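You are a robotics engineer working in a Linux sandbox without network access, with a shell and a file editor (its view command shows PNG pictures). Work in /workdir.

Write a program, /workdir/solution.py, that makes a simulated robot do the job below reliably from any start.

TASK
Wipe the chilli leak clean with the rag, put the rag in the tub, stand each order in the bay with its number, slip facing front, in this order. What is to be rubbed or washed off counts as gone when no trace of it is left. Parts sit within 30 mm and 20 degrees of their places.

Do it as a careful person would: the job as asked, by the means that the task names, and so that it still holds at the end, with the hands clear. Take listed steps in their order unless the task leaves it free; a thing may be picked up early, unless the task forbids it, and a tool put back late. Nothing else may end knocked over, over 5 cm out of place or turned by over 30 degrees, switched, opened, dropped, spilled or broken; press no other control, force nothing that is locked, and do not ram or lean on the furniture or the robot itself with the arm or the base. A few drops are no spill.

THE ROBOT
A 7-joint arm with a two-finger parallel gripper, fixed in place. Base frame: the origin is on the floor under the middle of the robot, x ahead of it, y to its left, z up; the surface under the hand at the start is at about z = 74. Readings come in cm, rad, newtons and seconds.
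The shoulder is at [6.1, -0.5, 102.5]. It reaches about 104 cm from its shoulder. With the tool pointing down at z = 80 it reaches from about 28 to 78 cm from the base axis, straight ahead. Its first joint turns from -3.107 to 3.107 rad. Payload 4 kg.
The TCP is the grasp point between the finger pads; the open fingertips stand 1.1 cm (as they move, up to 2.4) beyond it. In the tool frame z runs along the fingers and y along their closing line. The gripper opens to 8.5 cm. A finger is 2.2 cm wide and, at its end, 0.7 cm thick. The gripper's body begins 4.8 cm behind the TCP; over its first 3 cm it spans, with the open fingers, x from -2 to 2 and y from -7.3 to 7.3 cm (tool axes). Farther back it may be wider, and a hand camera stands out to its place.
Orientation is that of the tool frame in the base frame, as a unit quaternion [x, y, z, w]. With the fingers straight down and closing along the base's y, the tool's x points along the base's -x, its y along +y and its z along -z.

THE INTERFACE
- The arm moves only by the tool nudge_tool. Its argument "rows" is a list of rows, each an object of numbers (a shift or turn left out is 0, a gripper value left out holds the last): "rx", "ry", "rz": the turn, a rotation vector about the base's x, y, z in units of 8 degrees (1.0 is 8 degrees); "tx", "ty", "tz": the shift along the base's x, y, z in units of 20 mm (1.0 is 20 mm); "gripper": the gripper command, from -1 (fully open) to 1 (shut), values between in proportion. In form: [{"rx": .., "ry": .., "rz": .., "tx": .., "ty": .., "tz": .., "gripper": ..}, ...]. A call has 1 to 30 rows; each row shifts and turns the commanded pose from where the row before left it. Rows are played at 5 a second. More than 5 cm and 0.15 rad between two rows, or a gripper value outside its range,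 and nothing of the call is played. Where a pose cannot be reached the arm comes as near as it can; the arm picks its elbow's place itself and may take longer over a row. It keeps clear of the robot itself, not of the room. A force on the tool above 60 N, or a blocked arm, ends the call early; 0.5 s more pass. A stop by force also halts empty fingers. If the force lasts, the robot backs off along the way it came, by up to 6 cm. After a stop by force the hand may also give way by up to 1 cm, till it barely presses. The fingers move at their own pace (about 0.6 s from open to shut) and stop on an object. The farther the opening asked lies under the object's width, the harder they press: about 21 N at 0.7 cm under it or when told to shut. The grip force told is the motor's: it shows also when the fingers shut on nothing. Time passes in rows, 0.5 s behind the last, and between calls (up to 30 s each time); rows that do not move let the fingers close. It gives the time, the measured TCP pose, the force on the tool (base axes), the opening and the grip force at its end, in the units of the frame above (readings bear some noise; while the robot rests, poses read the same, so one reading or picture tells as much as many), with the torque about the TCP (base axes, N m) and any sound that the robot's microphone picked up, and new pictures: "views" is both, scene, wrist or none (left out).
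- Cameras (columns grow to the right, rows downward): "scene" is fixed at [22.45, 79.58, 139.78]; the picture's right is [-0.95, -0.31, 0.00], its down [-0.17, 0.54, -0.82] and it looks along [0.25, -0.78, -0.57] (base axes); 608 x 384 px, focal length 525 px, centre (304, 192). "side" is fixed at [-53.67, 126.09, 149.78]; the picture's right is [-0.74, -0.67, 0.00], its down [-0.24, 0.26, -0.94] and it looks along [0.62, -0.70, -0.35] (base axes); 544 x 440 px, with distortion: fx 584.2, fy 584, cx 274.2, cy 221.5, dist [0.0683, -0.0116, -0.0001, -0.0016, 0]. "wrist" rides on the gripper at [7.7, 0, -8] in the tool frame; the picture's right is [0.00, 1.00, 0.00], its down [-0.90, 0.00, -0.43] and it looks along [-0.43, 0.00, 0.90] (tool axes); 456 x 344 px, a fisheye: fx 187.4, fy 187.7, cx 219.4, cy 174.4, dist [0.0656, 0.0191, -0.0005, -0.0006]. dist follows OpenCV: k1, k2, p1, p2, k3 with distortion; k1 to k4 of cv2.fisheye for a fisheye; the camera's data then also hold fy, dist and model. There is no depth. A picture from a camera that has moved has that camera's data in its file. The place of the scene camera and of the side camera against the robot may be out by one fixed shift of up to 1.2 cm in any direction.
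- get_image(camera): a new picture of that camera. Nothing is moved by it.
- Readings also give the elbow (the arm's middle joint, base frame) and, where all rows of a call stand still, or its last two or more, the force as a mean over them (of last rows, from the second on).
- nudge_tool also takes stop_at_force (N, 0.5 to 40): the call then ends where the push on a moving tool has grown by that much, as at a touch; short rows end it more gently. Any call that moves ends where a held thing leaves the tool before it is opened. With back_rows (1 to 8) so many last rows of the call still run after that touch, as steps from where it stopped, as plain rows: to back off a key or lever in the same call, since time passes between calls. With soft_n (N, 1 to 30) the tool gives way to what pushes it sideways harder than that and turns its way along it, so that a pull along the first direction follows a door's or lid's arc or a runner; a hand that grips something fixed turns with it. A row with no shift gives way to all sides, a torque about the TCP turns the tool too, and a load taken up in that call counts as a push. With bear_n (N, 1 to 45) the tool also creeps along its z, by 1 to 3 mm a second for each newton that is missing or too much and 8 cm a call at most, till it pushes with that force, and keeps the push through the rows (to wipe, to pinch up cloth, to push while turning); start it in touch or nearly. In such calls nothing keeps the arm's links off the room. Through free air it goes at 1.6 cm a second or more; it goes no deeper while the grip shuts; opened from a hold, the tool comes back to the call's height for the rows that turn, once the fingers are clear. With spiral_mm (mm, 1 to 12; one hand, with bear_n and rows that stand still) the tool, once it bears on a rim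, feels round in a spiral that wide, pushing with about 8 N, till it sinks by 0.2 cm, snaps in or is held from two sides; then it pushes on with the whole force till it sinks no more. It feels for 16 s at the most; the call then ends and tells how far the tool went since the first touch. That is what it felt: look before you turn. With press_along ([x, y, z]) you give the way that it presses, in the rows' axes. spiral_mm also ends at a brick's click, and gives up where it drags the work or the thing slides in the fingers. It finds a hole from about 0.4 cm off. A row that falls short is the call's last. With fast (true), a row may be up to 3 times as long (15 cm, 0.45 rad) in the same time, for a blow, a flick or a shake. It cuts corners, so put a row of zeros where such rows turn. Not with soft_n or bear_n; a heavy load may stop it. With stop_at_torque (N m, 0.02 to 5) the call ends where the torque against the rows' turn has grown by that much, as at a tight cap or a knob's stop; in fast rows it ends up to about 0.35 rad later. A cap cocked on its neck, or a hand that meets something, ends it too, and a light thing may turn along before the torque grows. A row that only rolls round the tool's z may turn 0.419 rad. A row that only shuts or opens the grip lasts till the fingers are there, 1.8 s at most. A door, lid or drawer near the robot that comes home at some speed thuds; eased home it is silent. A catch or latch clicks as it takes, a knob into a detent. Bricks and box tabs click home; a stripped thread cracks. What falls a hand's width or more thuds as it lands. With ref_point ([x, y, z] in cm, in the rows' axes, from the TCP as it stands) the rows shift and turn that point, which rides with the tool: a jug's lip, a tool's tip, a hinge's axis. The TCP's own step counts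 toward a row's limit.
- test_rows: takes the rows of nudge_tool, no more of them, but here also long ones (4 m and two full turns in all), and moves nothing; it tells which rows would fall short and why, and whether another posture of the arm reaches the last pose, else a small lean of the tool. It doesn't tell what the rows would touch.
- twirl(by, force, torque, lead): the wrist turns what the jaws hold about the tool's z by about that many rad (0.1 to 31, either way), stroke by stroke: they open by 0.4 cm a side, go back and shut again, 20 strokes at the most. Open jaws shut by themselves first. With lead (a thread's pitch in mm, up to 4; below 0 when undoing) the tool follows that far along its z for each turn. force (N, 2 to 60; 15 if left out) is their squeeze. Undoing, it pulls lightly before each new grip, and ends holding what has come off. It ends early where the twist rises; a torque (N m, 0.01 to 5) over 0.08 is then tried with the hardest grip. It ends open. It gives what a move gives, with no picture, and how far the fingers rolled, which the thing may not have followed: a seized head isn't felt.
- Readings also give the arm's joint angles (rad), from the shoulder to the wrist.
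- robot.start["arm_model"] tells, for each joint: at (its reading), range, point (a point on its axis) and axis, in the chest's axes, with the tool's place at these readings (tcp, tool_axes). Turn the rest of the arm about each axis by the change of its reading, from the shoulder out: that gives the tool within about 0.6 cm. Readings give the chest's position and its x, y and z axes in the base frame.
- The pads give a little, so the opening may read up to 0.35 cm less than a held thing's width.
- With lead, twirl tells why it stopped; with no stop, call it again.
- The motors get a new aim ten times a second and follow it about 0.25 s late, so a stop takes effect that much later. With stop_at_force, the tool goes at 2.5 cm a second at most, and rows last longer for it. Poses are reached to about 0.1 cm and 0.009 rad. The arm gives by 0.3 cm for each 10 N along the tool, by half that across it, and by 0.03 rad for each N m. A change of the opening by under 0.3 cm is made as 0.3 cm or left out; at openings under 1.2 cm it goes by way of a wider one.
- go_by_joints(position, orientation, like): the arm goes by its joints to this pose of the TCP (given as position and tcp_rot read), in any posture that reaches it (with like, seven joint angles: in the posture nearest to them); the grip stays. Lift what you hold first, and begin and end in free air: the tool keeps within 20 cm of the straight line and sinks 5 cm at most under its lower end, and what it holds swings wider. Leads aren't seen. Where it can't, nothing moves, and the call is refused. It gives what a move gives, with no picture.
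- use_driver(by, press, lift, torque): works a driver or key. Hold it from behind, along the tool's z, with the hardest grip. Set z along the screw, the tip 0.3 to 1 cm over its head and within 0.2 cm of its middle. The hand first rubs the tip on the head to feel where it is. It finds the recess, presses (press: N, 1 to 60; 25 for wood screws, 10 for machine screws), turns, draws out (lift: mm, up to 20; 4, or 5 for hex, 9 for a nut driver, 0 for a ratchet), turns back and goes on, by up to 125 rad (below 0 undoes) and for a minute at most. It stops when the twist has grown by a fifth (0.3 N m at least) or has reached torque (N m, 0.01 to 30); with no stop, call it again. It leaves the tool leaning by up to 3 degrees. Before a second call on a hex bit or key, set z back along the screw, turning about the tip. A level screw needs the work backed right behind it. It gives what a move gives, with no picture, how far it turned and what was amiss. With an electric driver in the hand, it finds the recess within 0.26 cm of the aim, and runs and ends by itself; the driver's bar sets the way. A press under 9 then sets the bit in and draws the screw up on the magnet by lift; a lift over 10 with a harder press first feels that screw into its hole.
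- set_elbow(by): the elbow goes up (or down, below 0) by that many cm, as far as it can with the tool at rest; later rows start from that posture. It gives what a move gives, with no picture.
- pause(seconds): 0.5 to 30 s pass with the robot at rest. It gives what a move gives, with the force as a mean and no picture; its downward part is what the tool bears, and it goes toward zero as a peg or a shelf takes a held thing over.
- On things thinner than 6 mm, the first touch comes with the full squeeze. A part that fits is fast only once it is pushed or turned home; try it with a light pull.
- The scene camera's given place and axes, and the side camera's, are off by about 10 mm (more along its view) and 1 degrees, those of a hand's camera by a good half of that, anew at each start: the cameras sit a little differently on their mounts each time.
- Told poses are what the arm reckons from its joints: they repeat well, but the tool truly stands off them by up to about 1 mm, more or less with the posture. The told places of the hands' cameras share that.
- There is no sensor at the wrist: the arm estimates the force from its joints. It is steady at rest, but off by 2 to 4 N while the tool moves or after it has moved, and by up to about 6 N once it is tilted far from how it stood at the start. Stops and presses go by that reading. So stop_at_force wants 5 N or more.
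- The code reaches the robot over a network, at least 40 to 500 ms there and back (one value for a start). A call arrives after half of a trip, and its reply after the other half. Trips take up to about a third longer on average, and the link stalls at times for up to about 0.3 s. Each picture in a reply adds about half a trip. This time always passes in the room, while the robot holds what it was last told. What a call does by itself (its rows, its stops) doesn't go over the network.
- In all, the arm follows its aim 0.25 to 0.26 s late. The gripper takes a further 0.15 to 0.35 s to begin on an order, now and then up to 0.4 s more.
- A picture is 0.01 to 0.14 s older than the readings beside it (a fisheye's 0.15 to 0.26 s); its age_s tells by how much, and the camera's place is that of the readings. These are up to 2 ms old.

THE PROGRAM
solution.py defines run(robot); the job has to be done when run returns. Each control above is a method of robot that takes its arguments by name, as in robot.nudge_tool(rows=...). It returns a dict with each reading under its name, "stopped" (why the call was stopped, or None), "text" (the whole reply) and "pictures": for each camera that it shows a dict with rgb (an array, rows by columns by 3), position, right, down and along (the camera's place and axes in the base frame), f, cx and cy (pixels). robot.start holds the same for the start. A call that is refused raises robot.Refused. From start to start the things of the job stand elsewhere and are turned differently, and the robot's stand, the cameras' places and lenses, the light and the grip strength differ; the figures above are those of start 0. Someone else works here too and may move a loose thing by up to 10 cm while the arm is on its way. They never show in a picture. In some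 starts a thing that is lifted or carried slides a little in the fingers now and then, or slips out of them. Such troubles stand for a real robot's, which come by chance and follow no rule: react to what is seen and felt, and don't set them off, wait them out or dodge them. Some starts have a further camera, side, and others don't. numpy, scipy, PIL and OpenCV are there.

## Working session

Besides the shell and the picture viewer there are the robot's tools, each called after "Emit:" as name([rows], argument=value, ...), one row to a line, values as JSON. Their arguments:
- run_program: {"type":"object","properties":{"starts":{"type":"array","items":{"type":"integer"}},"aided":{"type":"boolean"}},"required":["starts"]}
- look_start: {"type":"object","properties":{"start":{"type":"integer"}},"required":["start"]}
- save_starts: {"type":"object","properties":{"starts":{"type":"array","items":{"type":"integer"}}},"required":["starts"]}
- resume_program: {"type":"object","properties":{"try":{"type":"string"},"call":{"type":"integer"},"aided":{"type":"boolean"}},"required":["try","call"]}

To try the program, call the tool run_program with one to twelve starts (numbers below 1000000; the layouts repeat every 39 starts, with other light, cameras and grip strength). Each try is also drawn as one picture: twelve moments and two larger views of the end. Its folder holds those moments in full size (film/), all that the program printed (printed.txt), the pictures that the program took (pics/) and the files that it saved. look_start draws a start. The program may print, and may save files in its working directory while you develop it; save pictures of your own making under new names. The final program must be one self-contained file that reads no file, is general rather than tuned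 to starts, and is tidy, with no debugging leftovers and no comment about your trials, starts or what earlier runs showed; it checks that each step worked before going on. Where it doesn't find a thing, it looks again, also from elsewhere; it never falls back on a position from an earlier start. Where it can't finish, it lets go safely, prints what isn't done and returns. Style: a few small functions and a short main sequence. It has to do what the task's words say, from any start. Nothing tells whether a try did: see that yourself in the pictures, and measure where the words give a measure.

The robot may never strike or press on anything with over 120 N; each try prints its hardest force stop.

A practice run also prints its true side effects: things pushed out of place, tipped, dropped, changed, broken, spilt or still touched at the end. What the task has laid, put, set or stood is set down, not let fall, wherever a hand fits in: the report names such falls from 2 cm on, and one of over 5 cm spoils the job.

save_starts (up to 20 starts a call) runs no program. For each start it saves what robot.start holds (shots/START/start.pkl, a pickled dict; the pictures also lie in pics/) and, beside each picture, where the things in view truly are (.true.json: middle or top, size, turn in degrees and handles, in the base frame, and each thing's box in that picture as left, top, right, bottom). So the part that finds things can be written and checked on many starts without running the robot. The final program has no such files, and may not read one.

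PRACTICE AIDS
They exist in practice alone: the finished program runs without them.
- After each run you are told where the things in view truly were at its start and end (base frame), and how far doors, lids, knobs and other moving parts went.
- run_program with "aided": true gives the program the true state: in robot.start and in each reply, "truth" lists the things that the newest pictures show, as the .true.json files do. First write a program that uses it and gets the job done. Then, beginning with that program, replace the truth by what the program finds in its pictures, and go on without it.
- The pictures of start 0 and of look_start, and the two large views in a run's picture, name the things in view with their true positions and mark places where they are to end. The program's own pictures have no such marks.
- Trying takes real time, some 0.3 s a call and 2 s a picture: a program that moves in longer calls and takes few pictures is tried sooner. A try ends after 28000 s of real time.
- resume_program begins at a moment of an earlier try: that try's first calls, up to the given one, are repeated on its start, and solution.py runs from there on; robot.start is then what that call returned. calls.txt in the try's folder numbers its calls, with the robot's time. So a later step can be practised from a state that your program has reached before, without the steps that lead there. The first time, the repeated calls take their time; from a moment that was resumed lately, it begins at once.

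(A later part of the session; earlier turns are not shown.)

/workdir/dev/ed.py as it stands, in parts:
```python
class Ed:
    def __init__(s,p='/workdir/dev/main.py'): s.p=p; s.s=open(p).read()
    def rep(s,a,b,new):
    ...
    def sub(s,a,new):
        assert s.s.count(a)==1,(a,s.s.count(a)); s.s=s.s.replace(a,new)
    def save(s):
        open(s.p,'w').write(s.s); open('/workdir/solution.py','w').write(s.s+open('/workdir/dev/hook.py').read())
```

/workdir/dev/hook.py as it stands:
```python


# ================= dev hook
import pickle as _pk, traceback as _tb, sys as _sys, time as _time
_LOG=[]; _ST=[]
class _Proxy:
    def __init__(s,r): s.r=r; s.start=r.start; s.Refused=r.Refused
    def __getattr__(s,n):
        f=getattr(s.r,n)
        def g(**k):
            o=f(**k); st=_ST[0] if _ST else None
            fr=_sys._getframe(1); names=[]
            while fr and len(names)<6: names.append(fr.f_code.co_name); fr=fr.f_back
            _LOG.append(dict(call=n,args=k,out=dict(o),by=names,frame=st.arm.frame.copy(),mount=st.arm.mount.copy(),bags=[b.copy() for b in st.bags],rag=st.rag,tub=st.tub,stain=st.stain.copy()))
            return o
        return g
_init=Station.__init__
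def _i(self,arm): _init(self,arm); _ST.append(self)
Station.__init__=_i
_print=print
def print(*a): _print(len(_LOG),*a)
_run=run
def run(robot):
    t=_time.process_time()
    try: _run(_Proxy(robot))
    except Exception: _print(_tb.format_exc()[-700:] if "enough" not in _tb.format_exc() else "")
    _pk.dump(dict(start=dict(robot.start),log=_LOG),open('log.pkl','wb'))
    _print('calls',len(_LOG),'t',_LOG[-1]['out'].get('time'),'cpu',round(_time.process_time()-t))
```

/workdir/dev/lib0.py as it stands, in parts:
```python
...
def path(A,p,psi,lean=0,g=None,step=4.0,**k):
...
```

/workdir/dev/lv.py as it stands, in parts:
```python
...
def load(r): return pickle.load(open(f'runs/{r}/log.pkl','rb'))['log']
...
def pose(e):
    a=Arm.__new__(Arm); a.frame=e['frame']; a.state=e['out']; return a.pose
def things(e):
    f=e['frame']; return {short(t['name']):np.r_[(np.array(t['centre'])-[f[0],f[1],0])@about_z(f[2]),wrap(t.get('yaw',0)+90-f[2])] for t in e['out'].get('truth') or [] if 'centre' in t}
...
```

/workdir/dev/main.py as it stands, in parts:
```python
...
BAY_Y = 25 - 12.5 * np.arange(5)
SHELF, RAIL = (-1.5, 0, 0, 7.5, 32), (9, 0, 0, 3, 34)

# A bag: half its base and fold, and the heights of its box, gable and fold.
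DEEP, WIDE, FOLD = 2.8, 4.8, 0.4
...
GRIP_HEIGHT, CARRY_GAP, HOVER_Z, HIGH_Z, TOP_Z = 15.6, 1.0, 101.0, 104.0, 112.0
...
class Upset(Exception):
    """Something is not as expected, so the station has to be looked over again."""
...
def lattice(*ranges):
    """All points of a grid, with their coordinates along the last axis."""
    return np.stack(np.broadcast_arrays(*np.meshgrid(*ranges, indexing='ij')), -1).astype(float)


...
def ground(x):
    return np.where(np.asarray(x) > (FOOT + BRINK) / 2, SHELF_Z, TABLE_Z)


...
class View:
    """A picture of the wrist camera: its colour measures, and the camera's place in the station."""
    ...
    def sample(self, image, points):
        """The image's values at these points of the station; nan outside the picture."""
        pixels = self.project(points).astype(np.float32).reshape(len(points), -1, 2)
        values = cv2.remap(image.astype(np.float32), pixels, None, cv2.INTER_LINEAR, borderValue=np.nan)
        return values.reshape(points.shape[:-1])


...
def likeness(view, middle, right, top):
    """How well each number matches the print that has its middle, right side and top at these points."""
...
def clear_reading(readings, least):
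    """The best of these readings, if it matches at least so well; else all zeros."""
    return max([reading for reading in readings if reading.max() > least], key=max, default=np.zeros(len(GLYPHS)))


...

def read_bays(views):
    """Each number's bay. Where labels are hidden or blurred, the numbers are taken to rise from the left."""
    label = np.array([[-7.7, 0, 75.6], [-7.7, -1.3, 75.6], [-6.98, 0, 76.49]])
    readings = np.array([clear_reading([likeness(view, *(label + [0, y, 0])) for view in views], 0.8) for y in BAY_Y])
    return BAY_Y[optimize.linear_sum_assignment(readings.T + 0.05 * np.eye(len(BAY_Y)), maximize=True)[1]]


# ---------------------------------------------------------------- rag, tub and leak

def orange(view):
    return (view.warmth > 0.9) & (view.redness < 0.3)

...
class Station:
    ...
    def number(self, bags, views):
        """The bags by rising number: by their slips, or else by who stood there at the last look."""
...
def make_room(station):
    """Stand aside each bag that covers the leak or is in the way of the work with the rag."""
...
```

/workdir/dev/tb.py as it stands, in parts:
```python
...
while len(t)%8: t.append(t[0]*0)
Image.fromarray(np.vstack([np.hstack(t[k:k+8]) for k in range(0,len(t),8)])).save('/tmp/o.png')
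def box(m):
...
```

```bash
cd /workdir; cat > dev/rel.py <<'E'
import sys,glob; sys.path.insert(0,'dev')
from lv import *
for d in sorted(glob.glob(f'runs/{sys.argv[1]}*'),key=lambda d:int(d.split('start')[1])):
    run=d[5:]; L=load(run); out=[]
    for i,e in enumerate(L):
        if 'carry_bag' in e['by'] and 'lower' in e['by']:
            hp=pose(e); T=things(e); T2=things(L[i+1])
            c=[n for n in T if n in('11','12','13','14','15') and np.hypot(*(T[n][:2]-hp[:2]))<4]
            if not c or c[0] not in T2: out.append('?'); continue
            n=c[0]; g=float(ground(hp[0]))
            out.append('%s z%.1f drop%.1f sh%.1f%s'%(n,hp[2]-g-GRIP_HEIGHT,T[n][2]-T2[n][2],np.hypot(*(T[n][:2]-T2[n][:2])),'' if e['out']['stopped'] else '*'))
    print(run,' | '.join(out))
E
python dev/rel.py 023; python dev/lv.py 023_start3008 180 200
```

```text
023_start3001 14 z1.0 drop0.6 sh1.0 | 14 z-0.0 drop0.0 sh0.0 | 11 z-0.0 drop0.0 sh0.1 | 15 z0.1 drop0.0 sh0.0 | 12 z0.0 drop0.0 sh0.1 | 15 z-0.1 drop0.0 sh0.1 | 14 z0.4 drop0.7 sh1.1 | 13 z0.1 drop0.4 sh0.6 | 11 z-0.1 drop0.0 sh0.1
023_start3002 14 z0.1 drop0.0 sh0.0 | 11 z-0.1 drop0.0 sh0.1 | 15 z-0.0 drop0.0 sh0.1 | 12 z-0.0 drop0.0 sh0.0 | 15 z-0.1 drop0.0 sh0.0* | 14 z-0.1 drop0.0 sh0.0 | 13 z-0.0 drop0.0 sh0.1 | 11 z0.2 drop0.1 sh0.1
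023_start3003 14 z-0.1 drop0.0 sh0.1 | 11 z-0.1 drop0.0 sh0.0 | 15 z-0.0 drop0.0 sh0.0 | 13 z-0.0 drop0.0 sh0.0 | 12 z0.0 drop0.0 sh0.1 | 15 z0.2 drop0.1 sh0.1 | 14 z0.1 drop0.0 sh0.1 | 13 z-0.1 drop0.0 sh0.0 | 11 z-0.1 drop0.0 sh0.1
023_start3004 14 z-0.0 drop0.0 sh0.0 | 11 z0.1 drop0.0 sh0.1 | 15 z-0.0 drop0.0 sh0.1 | 12 z-0.0 drop0.0 sh0.0 | 15 z-0.1 drop0.0 sh0.2 | 14 z0.0 drop0.0 sh0.0 | 13 z0.1 drop0.0 sh0.0 | 11 z-0.0 drop0.0 sh0.1*
023_start3005 14 z0.1 drop0.0 sh0.1 | 11 z0.1 drop0.0 sh0.1 | 15 z-0.1 drop0.0 sh0.0 | 12 z0.0 drop0.0 sh0.0 | 15 z0.5 drop0.3 sh0.4 | 14 z-0.0 drop0.0 sh0.1 | 13 z0.6 drop0.4 sh0.4 | 11 z-0.1 drop0.0 sh0.1
023_start3006 14 z0.0 drop0.0 sh0.1 | 11 z-0.0 drop0.0 sh0.0 | 15 z0.1 drop0.0 sh0.0 | 12 z0.0 drop0.0 sh0.1 | 15 z-0.2 drop0.0 sh0.1* | 14 z-0.0 drop0.0 sh0.0 | 13 z-0.0 drop0.0 sh0.0 | 11 z-0.1 drop0.0 sh0.1
023_start3007 14 z0.1 drop0.0 sh0.1 | 11 z0.0 drop0.0 sh0.0 | 15 z0.1 drop0.0 sh0.1 | 12 z-0.0 drop0.0 sh0.0 | 15 z-0.1 drop0.0 sh0.0 | 14 z-0.1 drop0.0 sh0.0 | 13 z-0.0 drop0.0 sh0.0 | 11 z-0.0 drop0.0 sh0.0
023_start3008 14 z0.9 drop0.6 sh0.9 | 14 z0.1 drop0.0 sh0.1 | 11 z-0.0 drop0.0 sh0.0 | 15 z0.1 drop0.0 sh0.1 | 12 z0.0 drop0.0 sh0.1 | 15 z-0.1 drop0.0 sh0.0 | 14 z0.4 drop0.2 sh0.3 | 13 z-0.1 drop0.0 sh0.1 | 11 z-0.1 drop0.0 sh0.0
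023_start3009 14 z-0.0 drop0.0 sh0.1 | 11 z0.4 drop0.3 sh0.4 | 15 z-0.0 drop0.0 sh0.1 | 12 z-0.0 drop0.0 sh0.0 | 15 z-0.1 drop0.0 sh0.1 | 14 z-0.1 drop0.0 sh0.1 | 13 z-0.0 drop0.0 sh0.0 | 11 z-0.1 drop0.0 sh0.1*
023_start3010 14 z0.8 drop0.4 sh0.6 | 14 z-0.1 drop0.0 sh0.0 | 11 z-0.0 drop0.0 sh0.1 | 15 z0.4 drop0.7 sh1.3 | 12 z0.7 drop0.2 sh0.3 | 15 z-0.1 drop0.0 sh0.0 | 14 z-0.0 drop0.0 sh0.0 | 13 z-0.0 drop0.0 sh0.0 | 11 z-0.0 drop0.0 sh0.0
180 move<travel<carry_bag<sort_bags 9 [  0.5  23.6 101.  102.5  -0.2] q 0.4 0.7 -0.3 1.0 0.2 1.5 1.1 w 5.15 F [ 0 -1 -1]  
182 feel<carry_bag<sort_bags 16 [  0.5  23.6  93.4 102.3  -0.1] q 0.4 0.8 -0.3 1.1 0.2 1.3 1.1 w 5.15 F [ 0  0 -1]  
183 grip<carry_bag<sort_bags 2 [  0.5  23.6  93.3 102.3  -0.1] q 0.4 0.8 -0.3 1.1 0.2 1.3 1.1 w 0.77 F [ 0 -1 -1]  
184 move<carry_bag<sort_bags 2 [  0.4  23.6  94.3 102.3  -0.2] q 0.4 0.8 -0.3 1.1 0.2 1.3 1.1 w 0.77 F [ 0  0 -3]   13[ 0.4 23.9 87.7 12. ]
185 move<carry_bag<sort_bags 30 [-14.9  -3.9  90.6  90.5   0.2] q -0.1 0.3 -0.2 2.0 0.1 0.8 1.5 w 0.77 F [ 0  0 -3]   13[-14.9  -3.6  84.   -0. ]
186 move<carry_bag<sort_bags 10 [-5.3 -1.2 94.3 90.5  0.2] q -0.0 0.4 -0.1 1.6 0.1 1.1 1.4 w 0.0 F [ 0 -1  0] in row 6: the held thing left the too  13[-12.   -2.1  83.1   2. ]
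187 grip<let_go<<module> 2 [-5.3 -1.2 94.3 90.5  0.2] q -0.0 0.4 -0.1 1.6 0.1 1.1 1.4 w 5.15 F [ 0 -1  0]  
188 rise<let_go<<module> 5 [ -5.3  -1.2 104.   90.5   0.2] q -0.0 0.4 -0.1 1.4 0.1 1.3 1.5 w 5.15 F [ 0  1 -2]  
189 rise<unwind<look_over<survey 3 [ -5.4  -1.2 108.   90.5   0.2] q -0.0 0.3 -0.2 1.3 0.0 1.5 1.5 w 5.15 F [ 0 -1 -1]  
190 unwind<look_over<survey<<module> 0 [-14.1  -0.  112.   91.    0.2] q -0.0 0.1 -0.2 1.5 0.0 1.5 1.4 w 5.15 F [ 0 -1  0]  
192 move<travel<look_from<look_over<su 10 [-18.9 -25.  104.  107.5  -0.3] q -0.5 0.2 0.1 1.7 -0.0 1.3 2.5 w 5.15 F [-1  0  0]  
194 move<travel<look_from<look_over<su 7 [-19.   -7.  103.9 115.    0.1] q -0.2 0.0 -0.1 1.8 0.0 1.3 2.1 w 5.15 F [ 1  0 -1]  
196 move<travel<look_from<look_over<su 7 [-19.   11.1 104.1 115.    0. ] q 0.1 0.1 -0.4 1.7 0.1 1.3 1.5 w 5.15 F [ 0  0 -1]  
198 move<travel<look_from<look_over<su 20 [ -8.   25.9 104.    0.2  -0.1] q 0.6 0.5 -0.0 1.2 0.0 1.4 -0.6 w 5.15 F [ 0 -2 -2]  
200 move<travel<look_from<look_over<su 7 [ -8.    9.  104.    0.1   0. ] q 0.3 0.3 0.0 1.5 -0.0 1.3 -0.3 w 5.15 F [ 0  0 -1]  
```

```bash
cd /workdir; ls runs | sed 's/_start.*//' | uniq -c | tail -15; du -sh runs; cat > dev/bays.py <<'E'
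import sys,glob; sys.path.insert(0,'dev')
from lv import *
label = np.array([[-7.7, 0, 75.6], [-7.7, -1.3, 75.6], [-6.98, 0, 76.49]])
for p in sys.argv[1:]:
  for d in sorted(glob.glob(f'runs/{p}*'),key=lambda d:int(d.split('start')[1])):
    run=d[5:]; L=load(run)
    idx=[i for i,e in enumerate(L) if e['call']=='get_image' and 'look_over' in e['by']][:8]
    e=L[idx[-1]+1]
    views=[View(L[i]['out']['pictures']['wrist'],e['frame'],e['mount']) for i in idx]
    R=np.array([max([likeness(v,*(label+[0,y,0])) for v in views],key=max) for y in BAY_Y])
    print(run,' '.join('%d:%.2f(%.2f)'%(11+r.argmax(),r.max(),r.max()-np.sort(r)[-2]) for r in R), 'WRONG' if any(r.max()>.8 and r.argmax()!=k for k,r in enumerate(R)) else '')
E
python dev/bays.py 023 018 017 014 011
```

```text
      3 009
      3 010
     10 011
      1 012
      1 013
     12 014
      1 015
      1 016
     10 017
     12 018
      1 019
      1 020
      1 021
      8 022
     10 023
3.6G	runs
023_start3001 11:0.85(0.15) 12:0.84(0.09) 13:0.87(0.07) 14:0.86(0.09) 15:0.79(0.09) 
023_start3002 11:0.85(0.15) 12:0.84(0.08) 13:0.87(0.05) 14:0.87(0.10) 15:0.80(0.14) 
023_start3003 11:0.84(0.14) 12:0.84(0.07) 13:0.82(0.02) 14:0.86(0.10) 15:0.77(0.07) 
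023_start3004 11:0.84(0.14) 12:0.83(0.08) 13:0.87(0.05) 14:0.85(0.07) 14:0.56(0.01) 
023_start3005 11:0.85(0.14) 12:0.83(0.08) 13:0.85(0.04) 14:0.86(0.09) 15:0.60(0.03) 
023_start3006 11:0.86(0.20) 12:0.83(0.07) 13:0.87(0.05) 14:0.76(0.06) 15:0.80(0.13) 
023_start3007 11:0.85(0.15) 12:0.83(0.04) 13:0.86(0.05) 14:0.87(0.10) 15:0.78(0.13) 
023_start3008 11:0.85(0.14) 12:0.84(0.09) 13:0.87(0.05) 14:0.85(0.08) 15:0.79(0.10) 
023_start3009 11:0.86(0.18) 14:0.74(0.01) 13:0.88(0.05) 14:0.86(0.08) 15:0.79(0.12) 
023_start3010 11:0.60(0.04) 12:0.82(0.06) 13:0.86(0.03) 14:0.86(0.08) 15:0.78(0.15) 
018_start37 11:0.84(0.14) 12:0.83(0.10) 13:0.87(0.06) 14:0.84(0.07) 15:0.77(0.07) 
018_start39 11:0.87(0.19) 12:0.83(0.05) 14:0.83(0.00) 14:0.86(0.08) 15:0.78(0.13) WRONG
018_start140 11:0.85(0.15) 12:0.84(0.10) 13:0.87(0.05) 14:0.86(0.09) 15:0.66(0.06) 
018_start241 11:0.56(0.01) 12:0.84(0.07) 13:0.86(0.03) 14:0.87(0.09) 15:0.79(0.16) 
018_start342 11:0.86(0.17) 12:0.84(0.07) 13:0.86(0.05) 14:0.85(0.08) 15:0.81(0.13) 
018_start443 11:0.87(0.23) 12:0.84(0.07) 13:0.88(0.06) 14:0.86(0.09) 15:0.80(0.12) 
018_start544 11:0.86(0.19) 14:0.86(0.12) 13:0.87(0.04) 14:0.86(0.08) 15:0.79(0.16) WRONG
018_start645 11:0.73(0.11) 12:0.83(0.07) 13:0.87(0.05) 14:0.84(0.08) 15:0.77(0.06) 
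018_start746 11:0.86(0.15) 12:0.83(0.05) 13:0.86(0.03) 14:0.86(0.09) 15:0.78(0.09) 
018_start847 11:0.85(0.15) 12:0.84(0.09) 13:0.88(0.06) 14:0.86(0.09) 15:0.75(0.11) 
018_start948 11:0.85(0.17) 12:0.83(0.09) 14:0.80(0.03) 14:0.71(0.01) 15:0.79(0.07) 
018_start1049 11:0.84(0.14) 14:0.65(0.05) 13:0.87(0.05) 14:0.84(0.08) 15:0.77(0.05) 
017_start23 11:0.85(0.14) 12:0.84(0.09) 13:0.87(0.05) 14:0.87(0.10) 15:0.65(0.06) 
017_start25 11:0.85(0.14) 12:0.84(0.08) 13:0.87(0.06) 14:0.87(0.10) 15:0.80(0.11) 
017_start26 11:0.85(0.14) 12:0.83(0.07) 13:0.86(0.03) 14:0.87(0.09) 15:0.78(0.14) 
017_start27 11:0.85(0.15) 12:0.83(0.09) 13:0.87(0.04) 14:0.87(0.09) 15:0.75(0.10) 
017_start28 11:0.86(0.16) 12:0.82(0.06) 13:0.87(0.04) 14:0.87(0.09) 15:0.75(0.14) 
017_start29 11:0.88(0.23) 12:0.83(0.06) 13:0.87(0.05) 14:0.86(0.08) 15:0.75(0.10) 
017_start31 11:0.85(0.16) 12:0.84(0.08) 13:0.86(0.04) 14:0.86(0.08) 15:0.78(0.12) 
017_start32 11:0.85(0.14) 12:0.84(0.09) 13:0.86(0.05) 14:0.86(0.09) 15:0.78(0.08) 
017_start33 11:0.77(0.14) 12:0.83(0.08) 13:0.87(0.05) 14:0.87(0.10) 15:0.80(0.12) 
017_start36 11:0.75(0.13) 12:0.84(0.09) 13:0.87(0.05) 14:0.85(0.08) 15:0.79(0.09) 
014_start10 11:0.84(0.15) 12:0.82(0.07) 13:0.87(0.05) 14:0.87(0.10) 15:0.80(0.14) 
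014_start12 11:0.87(0.19) 12:0.83(0.07) 14:0.82(0.03) 14:0.74(0.05) 15:0.80(0.14) WRONG
014_start13 11:0.84(0.13) 12:0.83(0.08) 13:0.86(0.04) 14:0.84(0.08) 15:0.79(0.07) 
014_start14 11:0.87(0.18) 12:0.83(0.07) 13:0.88(0.06) 14:0.86(0.10) 15:0.80(0.14) 
014_start15 11:0.85(0.15) 12:0.83(0.08) 13:0.87(0.05) 14:0.86(0.09) 15:0.78(0.11) 
014_start16 11:0.85(0.15) 12:0.84(0.08) 14:0.81(0.05) 14:0.85(0.08) 15:0.61(0.01) WRONG
014_start17 11:0.85(0.14) 12:0.84(0.09) 14:0.70(0.03) 14:0.86(0.09) 15:0.80(0.11) 
014_start18 11:0.88(0.21) 12:0.83(0.06) 13:0.87(0.03) 14:0.86(0.09) 15:0.76(0.13) 
014_start19 11:0.73(0.09) 12:0.85(0.08) 13:0.86(0.04) 14:0.86(0.10) 15:0.80(0.12) 
014_start20 11:0.86(0.24) 12:0.83(0.06) 13:0.87(0.05) 14:0.76(0.07) 15:0.79(0.14) 
014_start21 11:0.75(0.12) 12:0.83(0.07) 13:0.88(0.05) 14:0.86(0.09) 15:0.80(0.14) 
014_start22 11:0.67(0.08) 12:0.76(0.02) 13:0.87(0.05) 14:0.87(0.09) 15:0.79(0.11) 
011_start1 11:0.86(0.15) 12:0.84(0.08) 13:0.87(0.05) 14:0.85(0.08) 14:0.60(0.07) 
011_start2 11:0.85(0.14) 12:0.83(0.09) 13:0.86(0.04) 14:0.86(0.09) 11:0.59(0.06) 
011_start3 11:0.86(0.15) 12:0.84(0.09) 13:0.87(0.04) 14:0.75(0.06) 15:0.80(0.14) 
011_start4 11:0.87(0.21) 12:0.83(0.08) 13:0.87(0.05) 14:0.87(0.10) 15:0.79(0.13) 
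011_start5 11:0.85(0.19) 12:0.84(0.09) 13:0.87(0.05) 14:0.86(0.08) 15:0.80(0.13) 
011_start6 11:0.88(0.24) 14:0.75(0.04) 13:0.88(0.06) 14:0.87(0.10) 15:0.79(0.15) 
011_start7 11:0.58(0.11) 12:0.82(0.06) 13:0.87(0.06) 14:0.86(0.08) 15:0.79(0.15) 
011_start8 11:0.85(0.14) 12:0.84(0.08) 13:0.87(0.06) 14:0.86(0.09) 15:0.78(0.12) 
011_start9 11:0.63(0.16) 12:0.83(0.09) 13:0.87(0.05) 14:0.84(0.08) 15:0.70(0.05) 
011_start11 11:0.78(0.14) 12:0.83(0.08) 13:0.87(0.04) 14:0.86(0.09) 15:0.79(0.15) 
```

```bash
cd /workdir; cat > dev/bays2.py <<'E'
import sys,glob; sys.path.insert(0,'dev')
from lv import *
label = np.array([[-7.7, 0, 75.6], [-7.7, -1.3, 75.6], [-6.98, 0, 76.49]])
cols=[]
for run in sys.argv[1:]:
    L=load(run)
    idx=[i for i,e in enumerate(L) if e['call']=='get_image' and 'look_over' in e['by']][:8]
    e=L[idx[-1]+1]
    views=[View(L[i]['out']['pictures']['wrist'],e['frame'],e['mount']) for i in idx]
    v,u=np.moveaxis(lattice(np.arange(-24, 25) / 13, np.arange(-26, 27) / 16), -1, 0)[..., None]
    rows=[]
    for view in views:
        r=[]
        for y in BAY_Y:
            m,ri,t=label+[0,y,0]
            p=np.nan_to_num(view.sample(view.grey,m+u*(ri-m)-v*(t-m)))
            p=cv2.resize(np.uint8(p.clip(0,255)),None,fx=2,fy=2); s=likeness(view,m,ri,t)
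            cv2.putText(p,'%d %.2f'%(11+s.argmax(),s.max()),(2,12),0,.45,255,1)
            r.append(np.pad(p,2))
        rows.append(np.hstack(r))
    cols.append(np.pad(np.vstack(rows),8))
cv2.imwrite('/tmp/o.png',np.hstack(cols))
E
python dev/bays2.py 018_start544 018_start39
```

```text
(no output)
```

View /tmp/o.png

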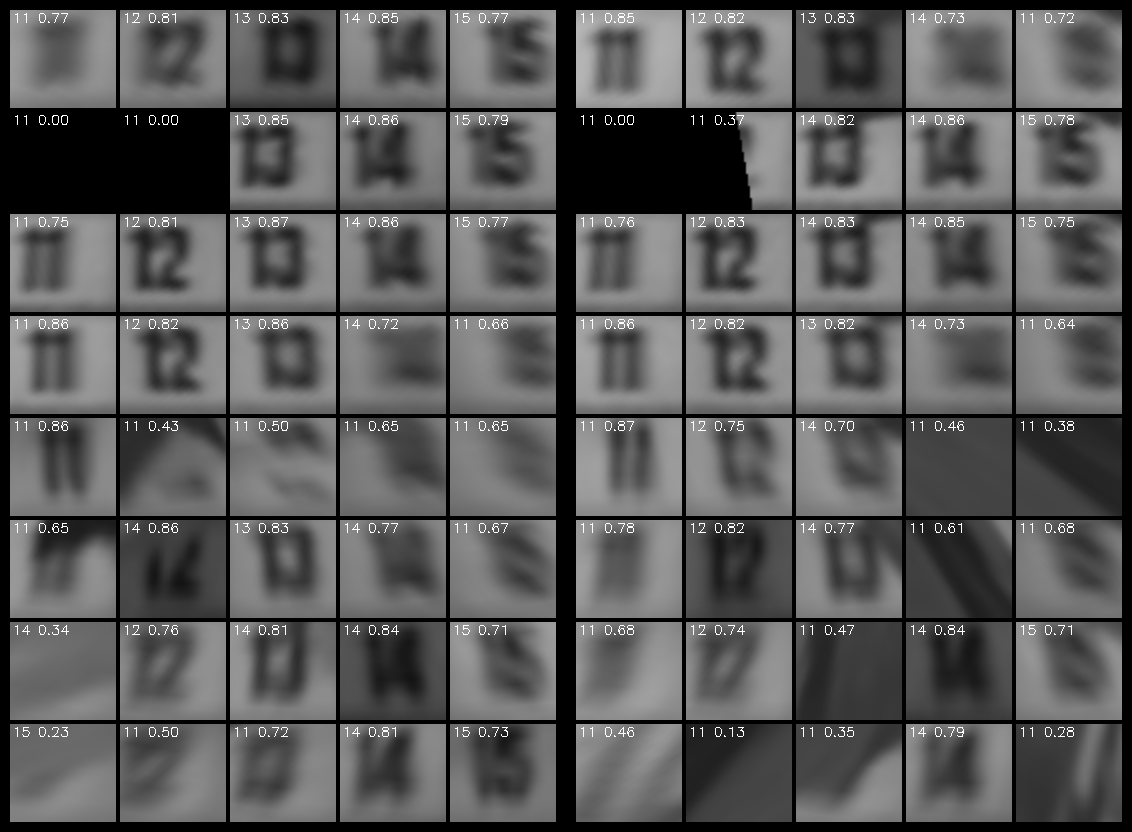

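```bash
cd /workdir; cat > dev/bays3.py <<'E'
import sys,glob,pickle; sys.path.insert(0,'dev')
from lv import *
import os
if not os.path.exists('/tmp/firstviews.pkl'):
    D=[]
    for p in ['023','018','017','014','011']:
      for d in sorted(glob.glob(f'runs/{p}*')):
        run=d[5:]; L=load(run)
        idx=[i for i,e in enumerate(L) if e['call']=='get_image' and 'look_over' in e['by']][:8]
        e=L[idx[-1]+1]
        D.append((run,[L[i]['out']['pictures']['wrist'] for i in idx],e['frame'],e['mount']))
    pickle.dump(D,open('/tmp/firstviews.pkl','wb'))
D=pickle.load(open('/tmp/firstviews.pkl','rb'))
V=[[View(p,f,m) for p in P] for _,P,f,m in D]
perms=np.array(list(itertools.permutations(range(5))))
for w,h in [(1.3,1),(1.15,1),(1.45,1),(1.3,.9),(1.3,1.1)]:
    label=np.array([[-7.7,0,75.6],[-7.7,-w,75.6],[-7.7+.72*h,0,75.6+.89*h]])
    S=np.array([[[likeness(v,*(label+[0,y,0])) for v in views] for y in BAY_Y] for views in V])  # run,bay,view,num
    pickle.dump(S,open(f'/tmp/S_{w}_{h}.pkl','wb'))
    for thr in (.7,.75):
        W=(S.max(-1,keepdims=True)-thr).clip(0)
        R=(W*(S-S.mean(-1,keepdims=True))).sum(2)/(W.sum(2)+.02)
        T=R[:,np.arange(5),perms].sum(-1)
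        m=T[:,0]-T[:,1:].max(1)
        print(w,h,thr,'best',np.round(100*np.median(S.max(2)[:,range(5),range(5)],0)),'margin min/5%%/med %.3f %.3f %.3f'%(m.min(),np.percentile(m,5),np.median(m)),'wrong',(m<0).sum())
E
time python dev/bays3.py
```

```text
1.3 1 0.7 best [85. 83. 87. 86. 79.] margin min/5%/med -0.002 0.025 0.112 wrong 1
1.3 1 0.75 best [85. 83. 87. 86. 79.] margin min/5%/med -0.051 0.010 0.100 wrong 2
1.15 1 0.7 best [83. 83. 87. 86. 79.] margin min/5%/med 0.000 0.068 0.131 wrong 0
1.15 1 0.75 best [83. 83. 87. 86. 79.] margin min/5%/med -0.001 0.034 0.111 wrong 1
1.45 1 0.7 best [84. 78. 81. 82. 76.] margin min/5%/med -0.082 -0.045 0.077 wrong 8
1.45 1 0.75 best [84. 78. 81. 82. 76.] margin min/5%/med -0.075 -0.064 0.015 wrong 16
1.3 0.9 0.7 best [83. 77. 78. 81. 72.] margin min/5%/med -0.064 -0.034 0.034 wrong 13
1.3 0.9 0.75 best [83. 77. 78. 81. 72.] margin min/5%/med -0.108 -0.060 -0.009 wrong 35
1.3 1.1 0.7 best [87. 90. 91. 88. 82.] margin min/5%/med 0.000 0.046 0.119 wrong 0
1.3 1.1 0.75 best [87. 90. 91. 88. 82.] margin min/5%/med 0.000 0.031 0.116 wrong 0
real	2m54.916s
user	2m51.311s
sys	0m2.262s
```

```bash
cd /workdir; sed -i 's/for w,h in \[.*\]:/for w,h in eval(sys.argv[1]):/' dev/bays3.py; (python dev/bays3.py "[(1.2,1.15),(1.2,1.25)]" > /tmp/a.txt &  python dev/bays3.py "[(1.1,1.15),(1.3,1.25)]" > /tmp/b.txt; wait); cat /tmp/a.txt /tmp/b.txt
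```

```text
1.2 1.15 0.7 best [86. 91. 91. 88. 82.] margin min/5%/med 0.001 0.071 0.127 wrong 0
1.2 1.15 0.75 best [86. 91. 91. 88. 82.] margin min/5%/med 0.000 0.057 0.124 wrong 0
1.2 1.25 0.7 best [86. 91. 92. 88. 82.] margin min/5%/med 0.002 0.071 0.129 wrong 0
1.2 1.25 0.75 best [86. 91. 92. 88. 82.] margin min/5%/med 0.000 0.058 0.123 wrong 0
1.1 1.15 0.7 best [83. 87. 88. 85. 81.] margin min/5%/med 0.000 0.045 0.127 wrong 0
1.1 1.15 0.75 best [83. 87. 88. 85. 81.] margin min/5%/med 0.000 0.044 0.114 wrong 0
1.3 1.25 0.7 best [88. 91. 91. 88. 82.] margin min/5%/med 0.000 0.047 0.115 wrong 0
1.3 1.25 0.75 best [88. 91. 91. 88. 82.] margin min/5%/med 0.000 0.039 0.108 wrong 0
```

```bash
cd /workdir; cat > dev/bays4.py <<'E'
import sys,glob,pickle; sys.path.insert(0,'dev')
from lv import *
np.set_printoptions(precision=2)
D=pickle.load(open('/tmp/firstviews.pkl','rb')); S=pickle.load(open('/tmp/S_1.2_1.25.pkl','rb'))
perms=np.array(list(itertools.permutations(range(5))))
for name,R in [('best',np.array([[clear_reading(list(s),.78) for s in run] for run in S])),
   ('pool',((S.max(-1,keepdims=True)-.7).clip(0)*(S-S.mean(-1,keepdims=True))).sum(2)/((S.max(-1,keepdims=True)-.7).clip(0).sum(2)+.02)),
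   ('sum',((S.max(-1,keepdims=True)-.7).clip(0)*(S-S.mean(-1,keepdims=True))).sum(2)),
   ('max',S.max(2))]:
    T=R[:,np.arange(5),perms].sum(-1); m=T[:,0]-T[:,1:].max(1)
    print(name,np.sort(m)[:8].round(3).tolist(),np.median(m))
    for k in np.argsort(m)[:4]: print('   ',D[k][0],m[k].round(3),perms[1+T[k,1:].argmax()],S[k].max(1).max(1),S[k].max(1).argmax(1))
E
python dev/bays4.py
```

```text
best [0.0, 0.049, 0.07, 0.075, 0.079, 0.082, 0.083, 0.085] 0.13555780053138733
    011_start9 0.0 [4 1 2 3 0] [0.62 0.9  0.91 0.86 0.7 ] [0 1 2 3 4]
    014_start16 0.049 [0 1 4 3 2] [0.87 0.91 0.8  0.87 0.6 ] [0 1 2 3 4]
    018_start948 0.07 [0 1 3 2 4] [0.86 0.9  0.8  0.74 0.81] [0 1 2 3 4]
    018_start1049 0.075 [0 2 1 3 4] [0.85 0.52 0.9  0.87 0.79] [0 0 2 3 4]
pool [0.002, 0.06, 0.061, 0.077, 0.077, 0.079, 0.079, 0.083] 0.12883380251057108
    011_start9 0.002 [4 1 2 3 0] [0.62 0.9  0.91 0.86 0.7 ] [0 1 2 3 4]
    018_start1049 0.06 [0 2 1 3 4] [0.85 0.52 0.9  0.87 0.79] [0 0 2 3 4]
    014_start16 0.061 [0 1 4 3 2] [0.87 0.91 0.8  0.87 0.6 ] [0 1 2 3 4]
    023_start3005 0.077 [0 1 4 3 2] [0.86 0.91 0.89 0.88 0.54] [0 1 2 3 4]
sum [0.0, 0.013, 0.016, 0.017, 0.017, 0.023, 0.024, 0.037] 0.05716498126489
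    011_start9 0.0 [4 1 2 3 0] [0.62 0.9  0.91 0.86 0.7 ] [0 1 2 3 4]
    018_start645 0.013 [4 1 2 3 0] [0.74 0.9  0.9  0.86 0.79] [0 1 2 3 4]
    018_start948 0.016 [0 1 3 2 4] [0.86 0.9  0.8  0.74 0.81] [0 1 2 3 4]
    014_start16 0.017 [0 1 4 3 2] [0.87 0.91 0.8  0.87 0.6 ] [0 1 2 3 4]
max [0.001, 0.023, 0.044, 0.077, 0.084, 0.087, 0.102, 0.113] 0.14236414432525635
    011_start2 0.001 [4 1 2 3 0] [0.86 0.9  0.89 0.87 0.61] [0 1 2 3 0]
    018_start241 0.023 [4 1 2 3 0] [0.55 0.91 0.93 0.88 0.82] [3 1 2 3 4]
    011_start1 0.044 [0 1 2 4 3] [0.87 0.91 0.91 0.87 0.59] [0 1 2 3 3]
    023_start3004 0.077 [0 1 2 4 3] [0.85 0.9  0.91 0.88 0.53] [0 1 2 3 3]
```

```bash
cd /workdir; cat dev/ed.py; cat > /tmp/e.py <<'E'
import sys; sys.path.insert(0,'dev')
from ed import Ed
e=Ed()
s=open('dev/main.py').read()
a=s.index('def read_bays(views):'); b=s.index('# ---------------------------------------------------------------- rag, tub and leak')
new='''def read_bays(views):
    """Each number's bay. A hidden label is taken to go on with the count of its neighbours."""
    readings = np.array([clear_reading([likeness(view, *(LABEL + [0, y, 0])) for view in views], 0.78) for y in BAY_Y])
    if readings.any(1).sum() < 3:
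        raise Upset('the labels of the bays could not be read')
    orders = np.array(list(itertools.permutations(range(len(BAY_Y)))))
    scores = readings[range(len(BAY_Y)), orders].sum(1) + 0.05 * (abs(np.diff(orders)) == 1).sum(1)
    return BAY_Y[orders[scores.argmax()].argsort()]


'''
e.sub(s[a:b],new)
e.sub("SHELF, RAIL = (-1.5, 0, 0, 7.5, 32), (9, 0, 0, 3, 34)\n","SHELF, RAIL = (-1.5, 0, 0, 7.5, 32), (9, 0, 0, 3, 34)\nLABEL = np.array([[-7.7, 0, 75.6], [-7.7, -1.2, 75.6], [-6.84, 0, 76.67]])  # a bay number's middle, right side and top\n")
e.save()
E
python /tmp/e.py; cat > /tmp/t.py <<'E'
import sys,pickle; sys.path.insert(0,'dev')
from main import *
D=pickle.load(open('/tmp/firstviews.pkl','rb')); bad=0
for r,P,f,m in D:
    try: b=read_bays([View(p,f,m) for p in P])
    except Upset as u: print(r,u); continue
    if not (b==BAY_Y).all(): print(r,b); bad+=1
print(len(D),bad)
E
python /tmp/t.py
```

```text
class Ed:
    def __init__(s,p='/workdir/dev/main.py'): s.p=p; s.s=open(p).read()
    def rep(s,a,b,new):
        assert s.s.count(a)==1,(a,s.s.count(a))
        i=s.s.index(a); j=s.s.index(b,i+1) if b else len(s.s); s.s=s.s[:i]+new+s.s[j:]
    def sub(s,a,new):
        assert s.s.count(a)==1,(a,s.s.count(a)); s.s=s.s.replace(a,new)
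    def save(s):
        open(s.p,'w').write(s.s); open('/workdir/solution.py','w').write(s.s+open('/workdir/dev/hook.py').read())
54 0
```

```bash
cd /workdir; cat > /tmp/e.py <<'E'
import sys; sys.path.insert(0,'dev')
from ed import Ed
e=Ed()
e.sub("""        self.bags = self.number(bags, views)
        self.bays = read_bays(views) if self.bays is None else self.bays
""","""        self.bays = read_bays(views) if self.bays is None else self.bays
        self.bags = self.number(bags, views)
""")
e.save()
E
python /tmp/e.py; cat > dev/shift.py <<'E'


# ===== dev: pretend that things were moved, by spoiling the belief
import builtins as _b
_done=set()
def _once(name):
    if name in _done: return False
    _done.add(name); return True
def _rng(st): return np.random.default_rng(int(st.arm.robot.start['pictures']['wrist']['rgb'].sum())+len(_done))
def _vec(st,lo,hi):
    r=_rng(st); a=r.uniform(0,6.28); return r.uniform(lo,hi)*np.array([np.cos(a),np.sin(a)])
_take,_stow,_carry=take_rag,stow_rag,carry_bag
def take_rag(st):
    make_room(st)
    if _once('rag'):
        v=_vec(st,3,10); v[0]=-abs(v[0])*.6; st.rag=(st.rag[0]+v[0],st.rag[1]+abs(v[1]),*st.rag[2:]); print('shift rag',v.round(1))
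    _take(st)
def stow_rag(st):
    if _once('tub'):
        v=_vec(st,3,8); v[0]*=.5; st.tub=(st.tub[0]+v[0],st.tub[1]+v[1],*st.tub[2:]); print('shift tub',v.round(1))
    _stow(st)
_n=[0]
def carry_bag(st,i,goal):
    _n[0]+=1
    if _n[0] in (2,8):
        _done.add(_n[0]); v=_vec(st,1.5,6); v[0]*=.5; st.bags[i]=st.bags[i]+[*v,0]; print('shift bag',11+i,v.round(1))
    return _carry(st,i,goal)
E
cat dev/main.py dev/shift.py dev/hook.py > solution.py
```

```text
(no output)
```

Emit:
run_program(starts=[4001,4012,4023,4034], aided=true)

```text
start 4001: the program ran to its end; ended at 640 s after 297 calls; force stops 0; side effects: none; picture: runs/024_start4001/film.png
truly, at the start (base frame, cm): rag middle [47.0, 37.1, 75.2], its own corners [[42.5, 43.6, 74.3], [42.0, 42.5, 74.9], [39.8, 42.0, 74.3], [41.2, 43.1, 75.8]], 31% lying open; chilli leak middle [64.4, 16.2, 77.8], turned -90.0 degrees; tub top [46.8, -6.5, 74.4], turned -90.0 degrees; order eleven bag middle [66.0, -1.1, 86.8], turned 170.0 degrees; order twelve bag middle [63.5, -11.5, 86.8], turned -167.0 degrees; order thirteen bag middle [65.9, 37.6, 86.8], turned -176.0 degrees; order fourteen bag middle [66.1, 15.6, 86.8], turned -86.0 degrees; order fifteen bag middle [65.3, 27.7, 86.8], turned -86.0 degrees; cleaner bottle middle [33.5, 73.0, 81.0], turned 0.0 degrees
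truly, at the end (base frame, cm): rag middle [46.2, -12.5, 77.1], its own corners [[49.0, -17.5, 77.9], [49.8, -17.2, 76.9], [51.6, -17.2, 75.8], [49.2, -19.5, 79.7]], 22% lying open; chilli leak middle [64.4, 16.2, 77.8], turned -90.0 degrees; tub top [46.8, -6.5, 74.4], turned -90.0 degrees; order eleven bag middle [66.2, 40.9, 86.8], turned -90.0 degrees; order twelve bag middle [66.3, 27.5, 86.8], turned -90.0 degrees; order thirteen bag middle [66.2, 15.0, 86.8], turned -90.0 degrees; order fourteen bag middle [66.2, 2.4, 86.8], turned -90.0 degrees; order fifteen bag middle [66.3, -10.0, 86.8], turned -90.0 degrees
35 shift bag 11 [-2.3 -0.5]
40 Looking again: order 11 is not where it should be
95 shift rag [-3.9 -4.1]
126 shift tub [-1.4 -6.4]
139 Looking again: the tub is not where it was
184 shift bag 14 [ 0.7 -2.1]
189 Looking again: order 14 is not where it should be
219 Looking again: stopped in row 8: the held thing left the tool; the commanded pose is now the measured one
calls 297 t None cpu 20

start 4012: the program ran to its end; ended at 562 s after 292 calls; force stops 0; side effects: none; picture: runs/024_start4012/film.png
truly, at the start (base frame, cm): rag middle [45.3, -7.1, 75.2], its own corners [[46.7, 0.8, 74.3], [45.6, 0.3, 74.9], [43.7, 1.5, 74.3], [45.5, 1.3, 75.8]], 31% lying open; chilli leak middle [42.9, -34.1, 77.8], turned -135.0 degrees; tub top [14.4, -37.7, 74.4], turned -135.0 degrees; order eleven bag middle [33.9, -43.7, 86.8], turned -128.0 degrees; order twelve bag middle [23.7, -53.8, 86.8], turned 86.0 degrees; order thirteen bag middle [60.4, -17.1, 86.8], turned -68.0 degrees; order fourteen bag middle [42.8, -31.7, 86.8], turned -118.0 degrees; order fifteen bag middle [54.4, -24.7, 86.8], turned -34.0 degrees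; tub middle [14.4, -37.7, 75.8], turned -135.0 degrees
truly, at the end (base frame, cm): rag middle [17.4, -36.1, 76.9], its own corners [[13.8, -40.7, 74.7], [14.6, -41.0, 74.7], [16.9, -42.5, 74.7], [14.1, -42.7, 76.2]], 21% lying open; chilli leak middle [42.9, -34.1, 77.8], turned -135.0 degrees; tub top [14.4, -37.7, 74.4], turned -135.0 degrees; order eleven bag middle [60.9, -18.7, 86.8], turned -135.0 degrees; order twelve bag middle [51.8, -27.8, 86.8], turned -135.0 degrees; order thirteen bag middle [43.6, -36.1, 86.8], turned -134.0 degrees; order fourteen bag middle [34.5, -45.1, 86.8], turned -135.0 degrees; order fifteen bag middle [25.7, -53.9, 86.8], turned -135.0 degrees
32 Looking again: order 14 is not where it should be
51 shift bag 14 [2.1 1.6]
54 Looking again: order 14 is not where it should be
124 shift rag [-1.2 -5.6]
127 Looking again: the rag is not where it was
174 shift tub [0.4 3.4]
210 shift bag 15 [ 2.4 -1.4]
215 Looking again: order 15 is not where it should be
calls 292 t None cpu 20

start 4023: the program ran to its end; ended at 594 s after 295 calls; force stops 0; side effects: none; picture: runs/024_start4023/film.png
truly, at the start (base frame, cm): rag middle [42.0, 22.1, 75.2], its own corners [[37.5, 28.6, 74.3], [37.0, 27.5, 74.9], [34.8, 27.0, 74.3], [36.2, 28.1, 75.8]], 31% lying open; chilli leak middle [59.4, 1.2, 77.8], turned -90.0 degrees; tub top [41.8, -21.5, 74.4], turned -90.0 degrees; order eleven bag middle [60.0, -12.7, 86.8], turned -90.0 degrees; order twelve bag middle [60.2, -25.1, 86.8], turned -95.0 degrees; order thirteen bag middle [61.0, 25.0, 86.8], turned -87.0 degrees; order fourteen bag middle [60.4, -0.5, 86.8], turned -98.0 degrees; order fifteen bag middle [59.1, 13.1, 86.8], turned 166.0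 degrees
truly, at the end (base frame, cm): rag middle [44.3, -15.6, 76.8], its own corners [[44.5, -21.7, 74.9], [46.6, -21.3, 74.7], [49.1, -21.0, 74.7], [47.8, -22.0, 75.5]], 21% lying open; chilli leak middle [59.4, 1.2, 77.8], turned -90.0 degrees; tub top [42.0, -21.4, 74.4], turned -91.0 degrees; order eleven bag middle [61.0, 25.1, 86.8], turned -89.0 degrees; order twelve bag middle [61.3, 11.8, 86.8], turned -90.0 degrees; order thirteen bag middle [61.3, -0.2, 86.8], turned -90.0 degrees; order fourteen bag middle [61.4, -12.5, 86.8], turned -90.0 degrees; order fifteen bag middle [61.4, -25.0, 86.8], turned -90.0 degrees; tub middle [42.0, -21.4, 75.8], turned -91.0 degrees
35 shift bag 11 [-2.6 -3. ]
40 Looking again: order 11 is not where it should be
89 Looking again: order 15 is not where it should be
108 shift rag [-5.7  2.6]
111 Looking again: the rag is not where it was
160 shift tub [1.9 6.2]
171 Looking again: the tub is not where it was
215 shift bag 14 [-1.9 -1.3]
220 Looking again: order 14 is not where it should be
calls 295 t None cpu 22

start 4034: the program ran to its end; ended at 509 s after 257 calls; force stops 0; side effects: none; picture: runs/024_start4034/film.png
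truly, at the start (base frame, cm): rag middle [42.0, 22.1, 75.2], its own corners [[37.5, 28.6, 74.3], [37.0, 27.5, 74.9], [34.8, 27.0, 74.3], [36.2, 28.1, 75.8]], 31% lying open; chilli leak middle [59.4, 1.2, 77.8], turned -90.0 degrees; tub top [41.8, -21.5, 74.4], turned -90.0 degrees; order eleven bag middle [61.1, -13.1, 86.8], turned -95.0 degrees; order twelve bag middle [59.4, -24.1, 86.8], turned 6.0 degrees; order thirteen bag middle [61.8, 25.0, 86.8], turned -89.0 degrees; order fourteen bag middle [58.3, -0.1, 86.8], turned -32.0 degrees; order fifteen bag middle [61.1, 11.9, 86.8], turned -85.0 degrees; tub middle [41.8, -21.5, 75.8], turned -90.0 degrees
truly, at the end (base frame, cm): rag middle [43.4, -23.7, 76.9], its own corners [[44.4, -29.3, 74.7], [44.7, -28.5, 74.7], [47.6, -28.1, 74.7], [46.5, -30.4, 76.2]], 20% lying open; chilli leak middle [59.4, 1.2, 77.8], turned -90.0 degrees; tub top [41.8, -21.5, 74.4], turned -90.0 degrees; order eleven bag middle [60.9, 25.0, 86.8], turned -90.0 degrees; order twelve bag middle [61.2, 13.0, 86.8], turned -90.0 degrees; order thirteen bag middle [60.7, -0.1, 86.8], turned -90.0 degrees; order fourteen bag middle [61.1, -12.6, 86.8], turned -90.0 degrees; order fifteen bag middle [61.4, -25.1, 86.8], turned -90.0 degrees; tub middle [41.8, -21.5, 75.8], turned -90.0 degrees
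36 shift bag 11 [0.8 3.5]
41 Looking again: order 11 is not where it should be
95 shift rag [-1.4 -8.4]
98 Looking again: the rag is not where it was
145 shift tub [ 0.9 -2.7]
192 shift bag 13 [0.3 5.1]
195 Looking again: the tub is not where it was
calls 257 t None cpu 17
```

```bash
cd /workdir; grep -n "def read_bays" -A9 dev/main.py; python dev/lv.py 024_start4001 124 140; python dev/lv.py 024_start4023 158 172; python dev/ev.py 024
```

```text
343:def read_bays(views):
344-    """Each number's bay. A hidden label is taken to go on with the count of its neighbours."""
345-    readings = np.array([clear_reading([likeness(view, *(LABEL + [0, y, 0])) for view in views], 0.78) for y in BAY_Y])
346-    if readings.any(1).sum() < 3:
347-        raise Upset('the labels of the bays could not be read')
348-    orders = np.array(list(itertools.permutations(range(len(BAY_Y)))))
349-    scores = readings[range(len(BAY_Y)), orders].sum(1) + 0.05 * (abs(np.diff(orders)) == 1).sum(1)
350-    return BAY_Y[orders[scores.argmax()].argsort()]
351-
352-
124 move<rub<wipe_leak 6 [ -1.9   1.5  85.3 -90.2   0. ] q 0.4 0.9 0.3 1.1 -0.3 1.2 -1.7 w 1.73 F [ 0  0 -1]   rag[-1.8  2.  82.8 90. ]
125 move<rub<wipe_leak 8 [ -1.8   1.6 104.  -90.2  -0.2] q 0.4 0.8 0.4 0.7 -0.3 1.7 -1.7 w 1.73 F [ 0 -1  1]   rag[ -1.7   2.  101.4  90. ]
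126 move<travel<look_from<stow_rag<sto 9 [-20.6 -11.2 104.  -90.2  -0.2] q 0.4 0.2 0.4 1.6 -0.1 1.3 -1.6 w 1.73 F [2 1 2]   rag[-20.5 -10.7 101.4  90. ]
128 move<travel<lay_rag<stow_rag<stow_ 7 [-20.7 -28.2 104.  -89.9   0.2] q 0.1 0.3 0.5 1.6 -0.1 1.3 -1.1 w 1.73 F [-1  2  0]   rag[-20.7 -27.8 101.4  90. ]
129 move<lay_rag<stow_rag<stow_rag 8 [-20.6 -28.2  85.  -89.9  -0.1] q -0.0 0.5 0.4 1.9 -0.3 0.8 -0.9 w 1.73 F [1 0 1]   rag[-20.7 -27.8  82.4  90. ]
130 feel<lower<lay_rag<stow_rag<stow_r 18 [-20.6 -28.1  79.6 -89.9   0.1] q -0.1 0.6 0.4 1.9 -0.4 0.6 -0.9 w 1.73 F [0 3 3] in row 14: the force on the tool chan  rag[-20.5 -27.6  77.3  90. ]
131 knead<lay_rag<stow_rag<stow_rag 15 [-20.6 -28.2  76.  -89.7   0.1] q -0.1 0.7 0.3 2.0 -0.4 0.5 -0.8 w 8.51 F [-1  0  3]   rag[-20.3 -27.4  76.8  90. ]
132 rise<lay_rag<stow_rag<stow_rag 11 [-20.7 -28.3 103.9 -89.7   0.1] q 0.1 0.3 0.5 1.6 -0.1 1.3 -1.1 w 8.51 F [-1  0  2]  
134 grip<carry_bag<carry_bag<sort_bags 2 [-20.7 -28.3 103.9 -89.7   0.2] q 0.1 0.3 0.5 1.6 -0.1 1.3 -1.1 w 5.13 F [-1  1  2]  
135 move<travel<look_from<carry_bag<ca 29 [ -0.1  12.6 104.   89.7   1.3] q 0.4 0.9 -0.2 0.4 0.2 1.7 1.1 w 5.13 F [ 0 -1  2]  
137 move<travel<carry_bag<carry_bag 14 [ -2.5 -26.6 101.1  14.1  -0. ] q -0.2 0.7 0.0 0.9 -0.0 1.5 0.5 w 5.13 F [-1 -1  0]  
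139 grip<let_go<<module> 2 [ -2.4 -26.6 101.1  14.2  -0. ] q -0.2 0.7 0.0 0.9 -0.0 1.5 0.5 w 5.13 F [-1 -1  0]  
140 rise<let_go<<module> 2 [ -2.4 -26.5 104.   14.2   0.4] q -0.2 0.7 0.0 0.8 -0.0 1.6 0.5 w 5.13 F [ 1 -1  0]  
158 move<rub<wipe_leak 6 [ -1.9   0.9  85.2 -90.2   0.1] q 0.2 0.7 0.4 1.5 -0.3 1.0 -1.4 w 1.45 F [0 2 0]   rag[-2.1  1.4 82.4 90. ]
159 move<rub<wipe_leak 8 [ -1.9   1.  104.  -90.2   0.1] q 0.2 0.6 0.4 1.1 -0.2 1.5 -1.4 w 1.45 F [-2  1 -2]   rag[ -2.    1.4 101.2  90. ]
160 move<travel<look_from<stow_rag<sto 7 [-17.4   1.5 104.  -89.9  -0.2] q 0.4 0.2 0.4 1.7 -0.1 1.3 -1.5 w 1.45 F [ 1  1 -1]   rag[-17.5   1.9 101.2  90. ]
162 move<travel<lay_rag<stow_rag<stow_ 7 [-17.3 -15.5 104.  -90.    0.3] q 0.0 0.3 0.5 1.6 -0.1 1.3 -1.0 w 1.45 F [-2  0 -1]   rag[-17.4 -15.1 101.2  90. ]
163 move<lay_rag<stow_rag<stow_rag 8 [-17.3 -15.6  85.  -90.2   0.1] q -0.1 0.5 0.5 1.9 -0.3 0.8 -0.9 w 1.45 F [ 0 -1 -2]   rag[-17.4 -15.1  82.2  90. ]
164 feel<lower<lay_rag<stow_rag<stow_r 18 [-17.3 -15.6  80.2 -90.2   0.1] q -0.1 0.6 0.4 2.0 -0.4 0.6 -0.8 w 1.45 F [-2  1  0] in row 12: the force on the tool chan  rag[-17.5 -15.3  77.7  90. ]
165 knead<lay_rag<stow_rag<stow_rag 15 [-17.2 -15.6  76.  -89.9   0.2] q -0.2 0.7 0.3 2.0 -0.4 0.5 -0.8 w 8.6 F [-3 -1 13]   rag[-17.1 -15.3  76.4  90. ]
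166 rise<lay_rag<stow_rag<stow_rag 11 [-17.4 -15.5 103.5 -89.9   0.2] q 0.0 0.3 0.5 1.6 -0.1 1.3 -1.0 w 8.53 F [-2 -1 -1]   rag[-17.  -15.4  76.8  90. ]
168 grip<carry_bag<carry_bag<sort_bags 2 [-17.3 -15.5 103.5 -89.9   0.2] q 0.0 0.3 0.5 1.6 -0.1 1.3 -1.0 w 5.12 F [-2 -1 -1]  
169 move<travel<look_from<carry_bag<ca 7 [  0.1 -12.5 104.  -90.3  -0.2] q -0.0 0.7 0.5 1.0 -0.3 1.6 -1.2 w 5.12 F [ 0  0 -2]  
171 grip<let_go<<module> 2 [  0.1 -12.5 104.  -90.3  -0.1] q -0.0 0.7 0.5 1.0 -0.3 1.6 -1.2 w 5.12 F [ 0  0 -2]  
172 rise<unwind<look_over<survey 3 [  0.1 -12.6 108.  -90.3  -0.1] q -0.0 0.7 0.5 0.8 -0.3 1.7 -1.2 w 5.12 F [-2  0  0]  
024_start4001 rubs 2 rag [-0.6 -6. ] 218:14~[ 0.9 -5.1 -1.1  3. ] 218:in row 8: the held thing left the tool; the commande
024_start4012 rubs 2 rag [1.  3.3] 28:14 in hand[-0.   2.7 -0.2] w0.4
024_start4023 rubs 2 rag [2.3 5.8] 198:12 in hand[-0.1  0.1 -0.7] w0.68
024_start4034 rubs 2 rag [ 1.6 -2.2] 70:11 in hand[-0.3  0.3 -0.4] w0.52
```

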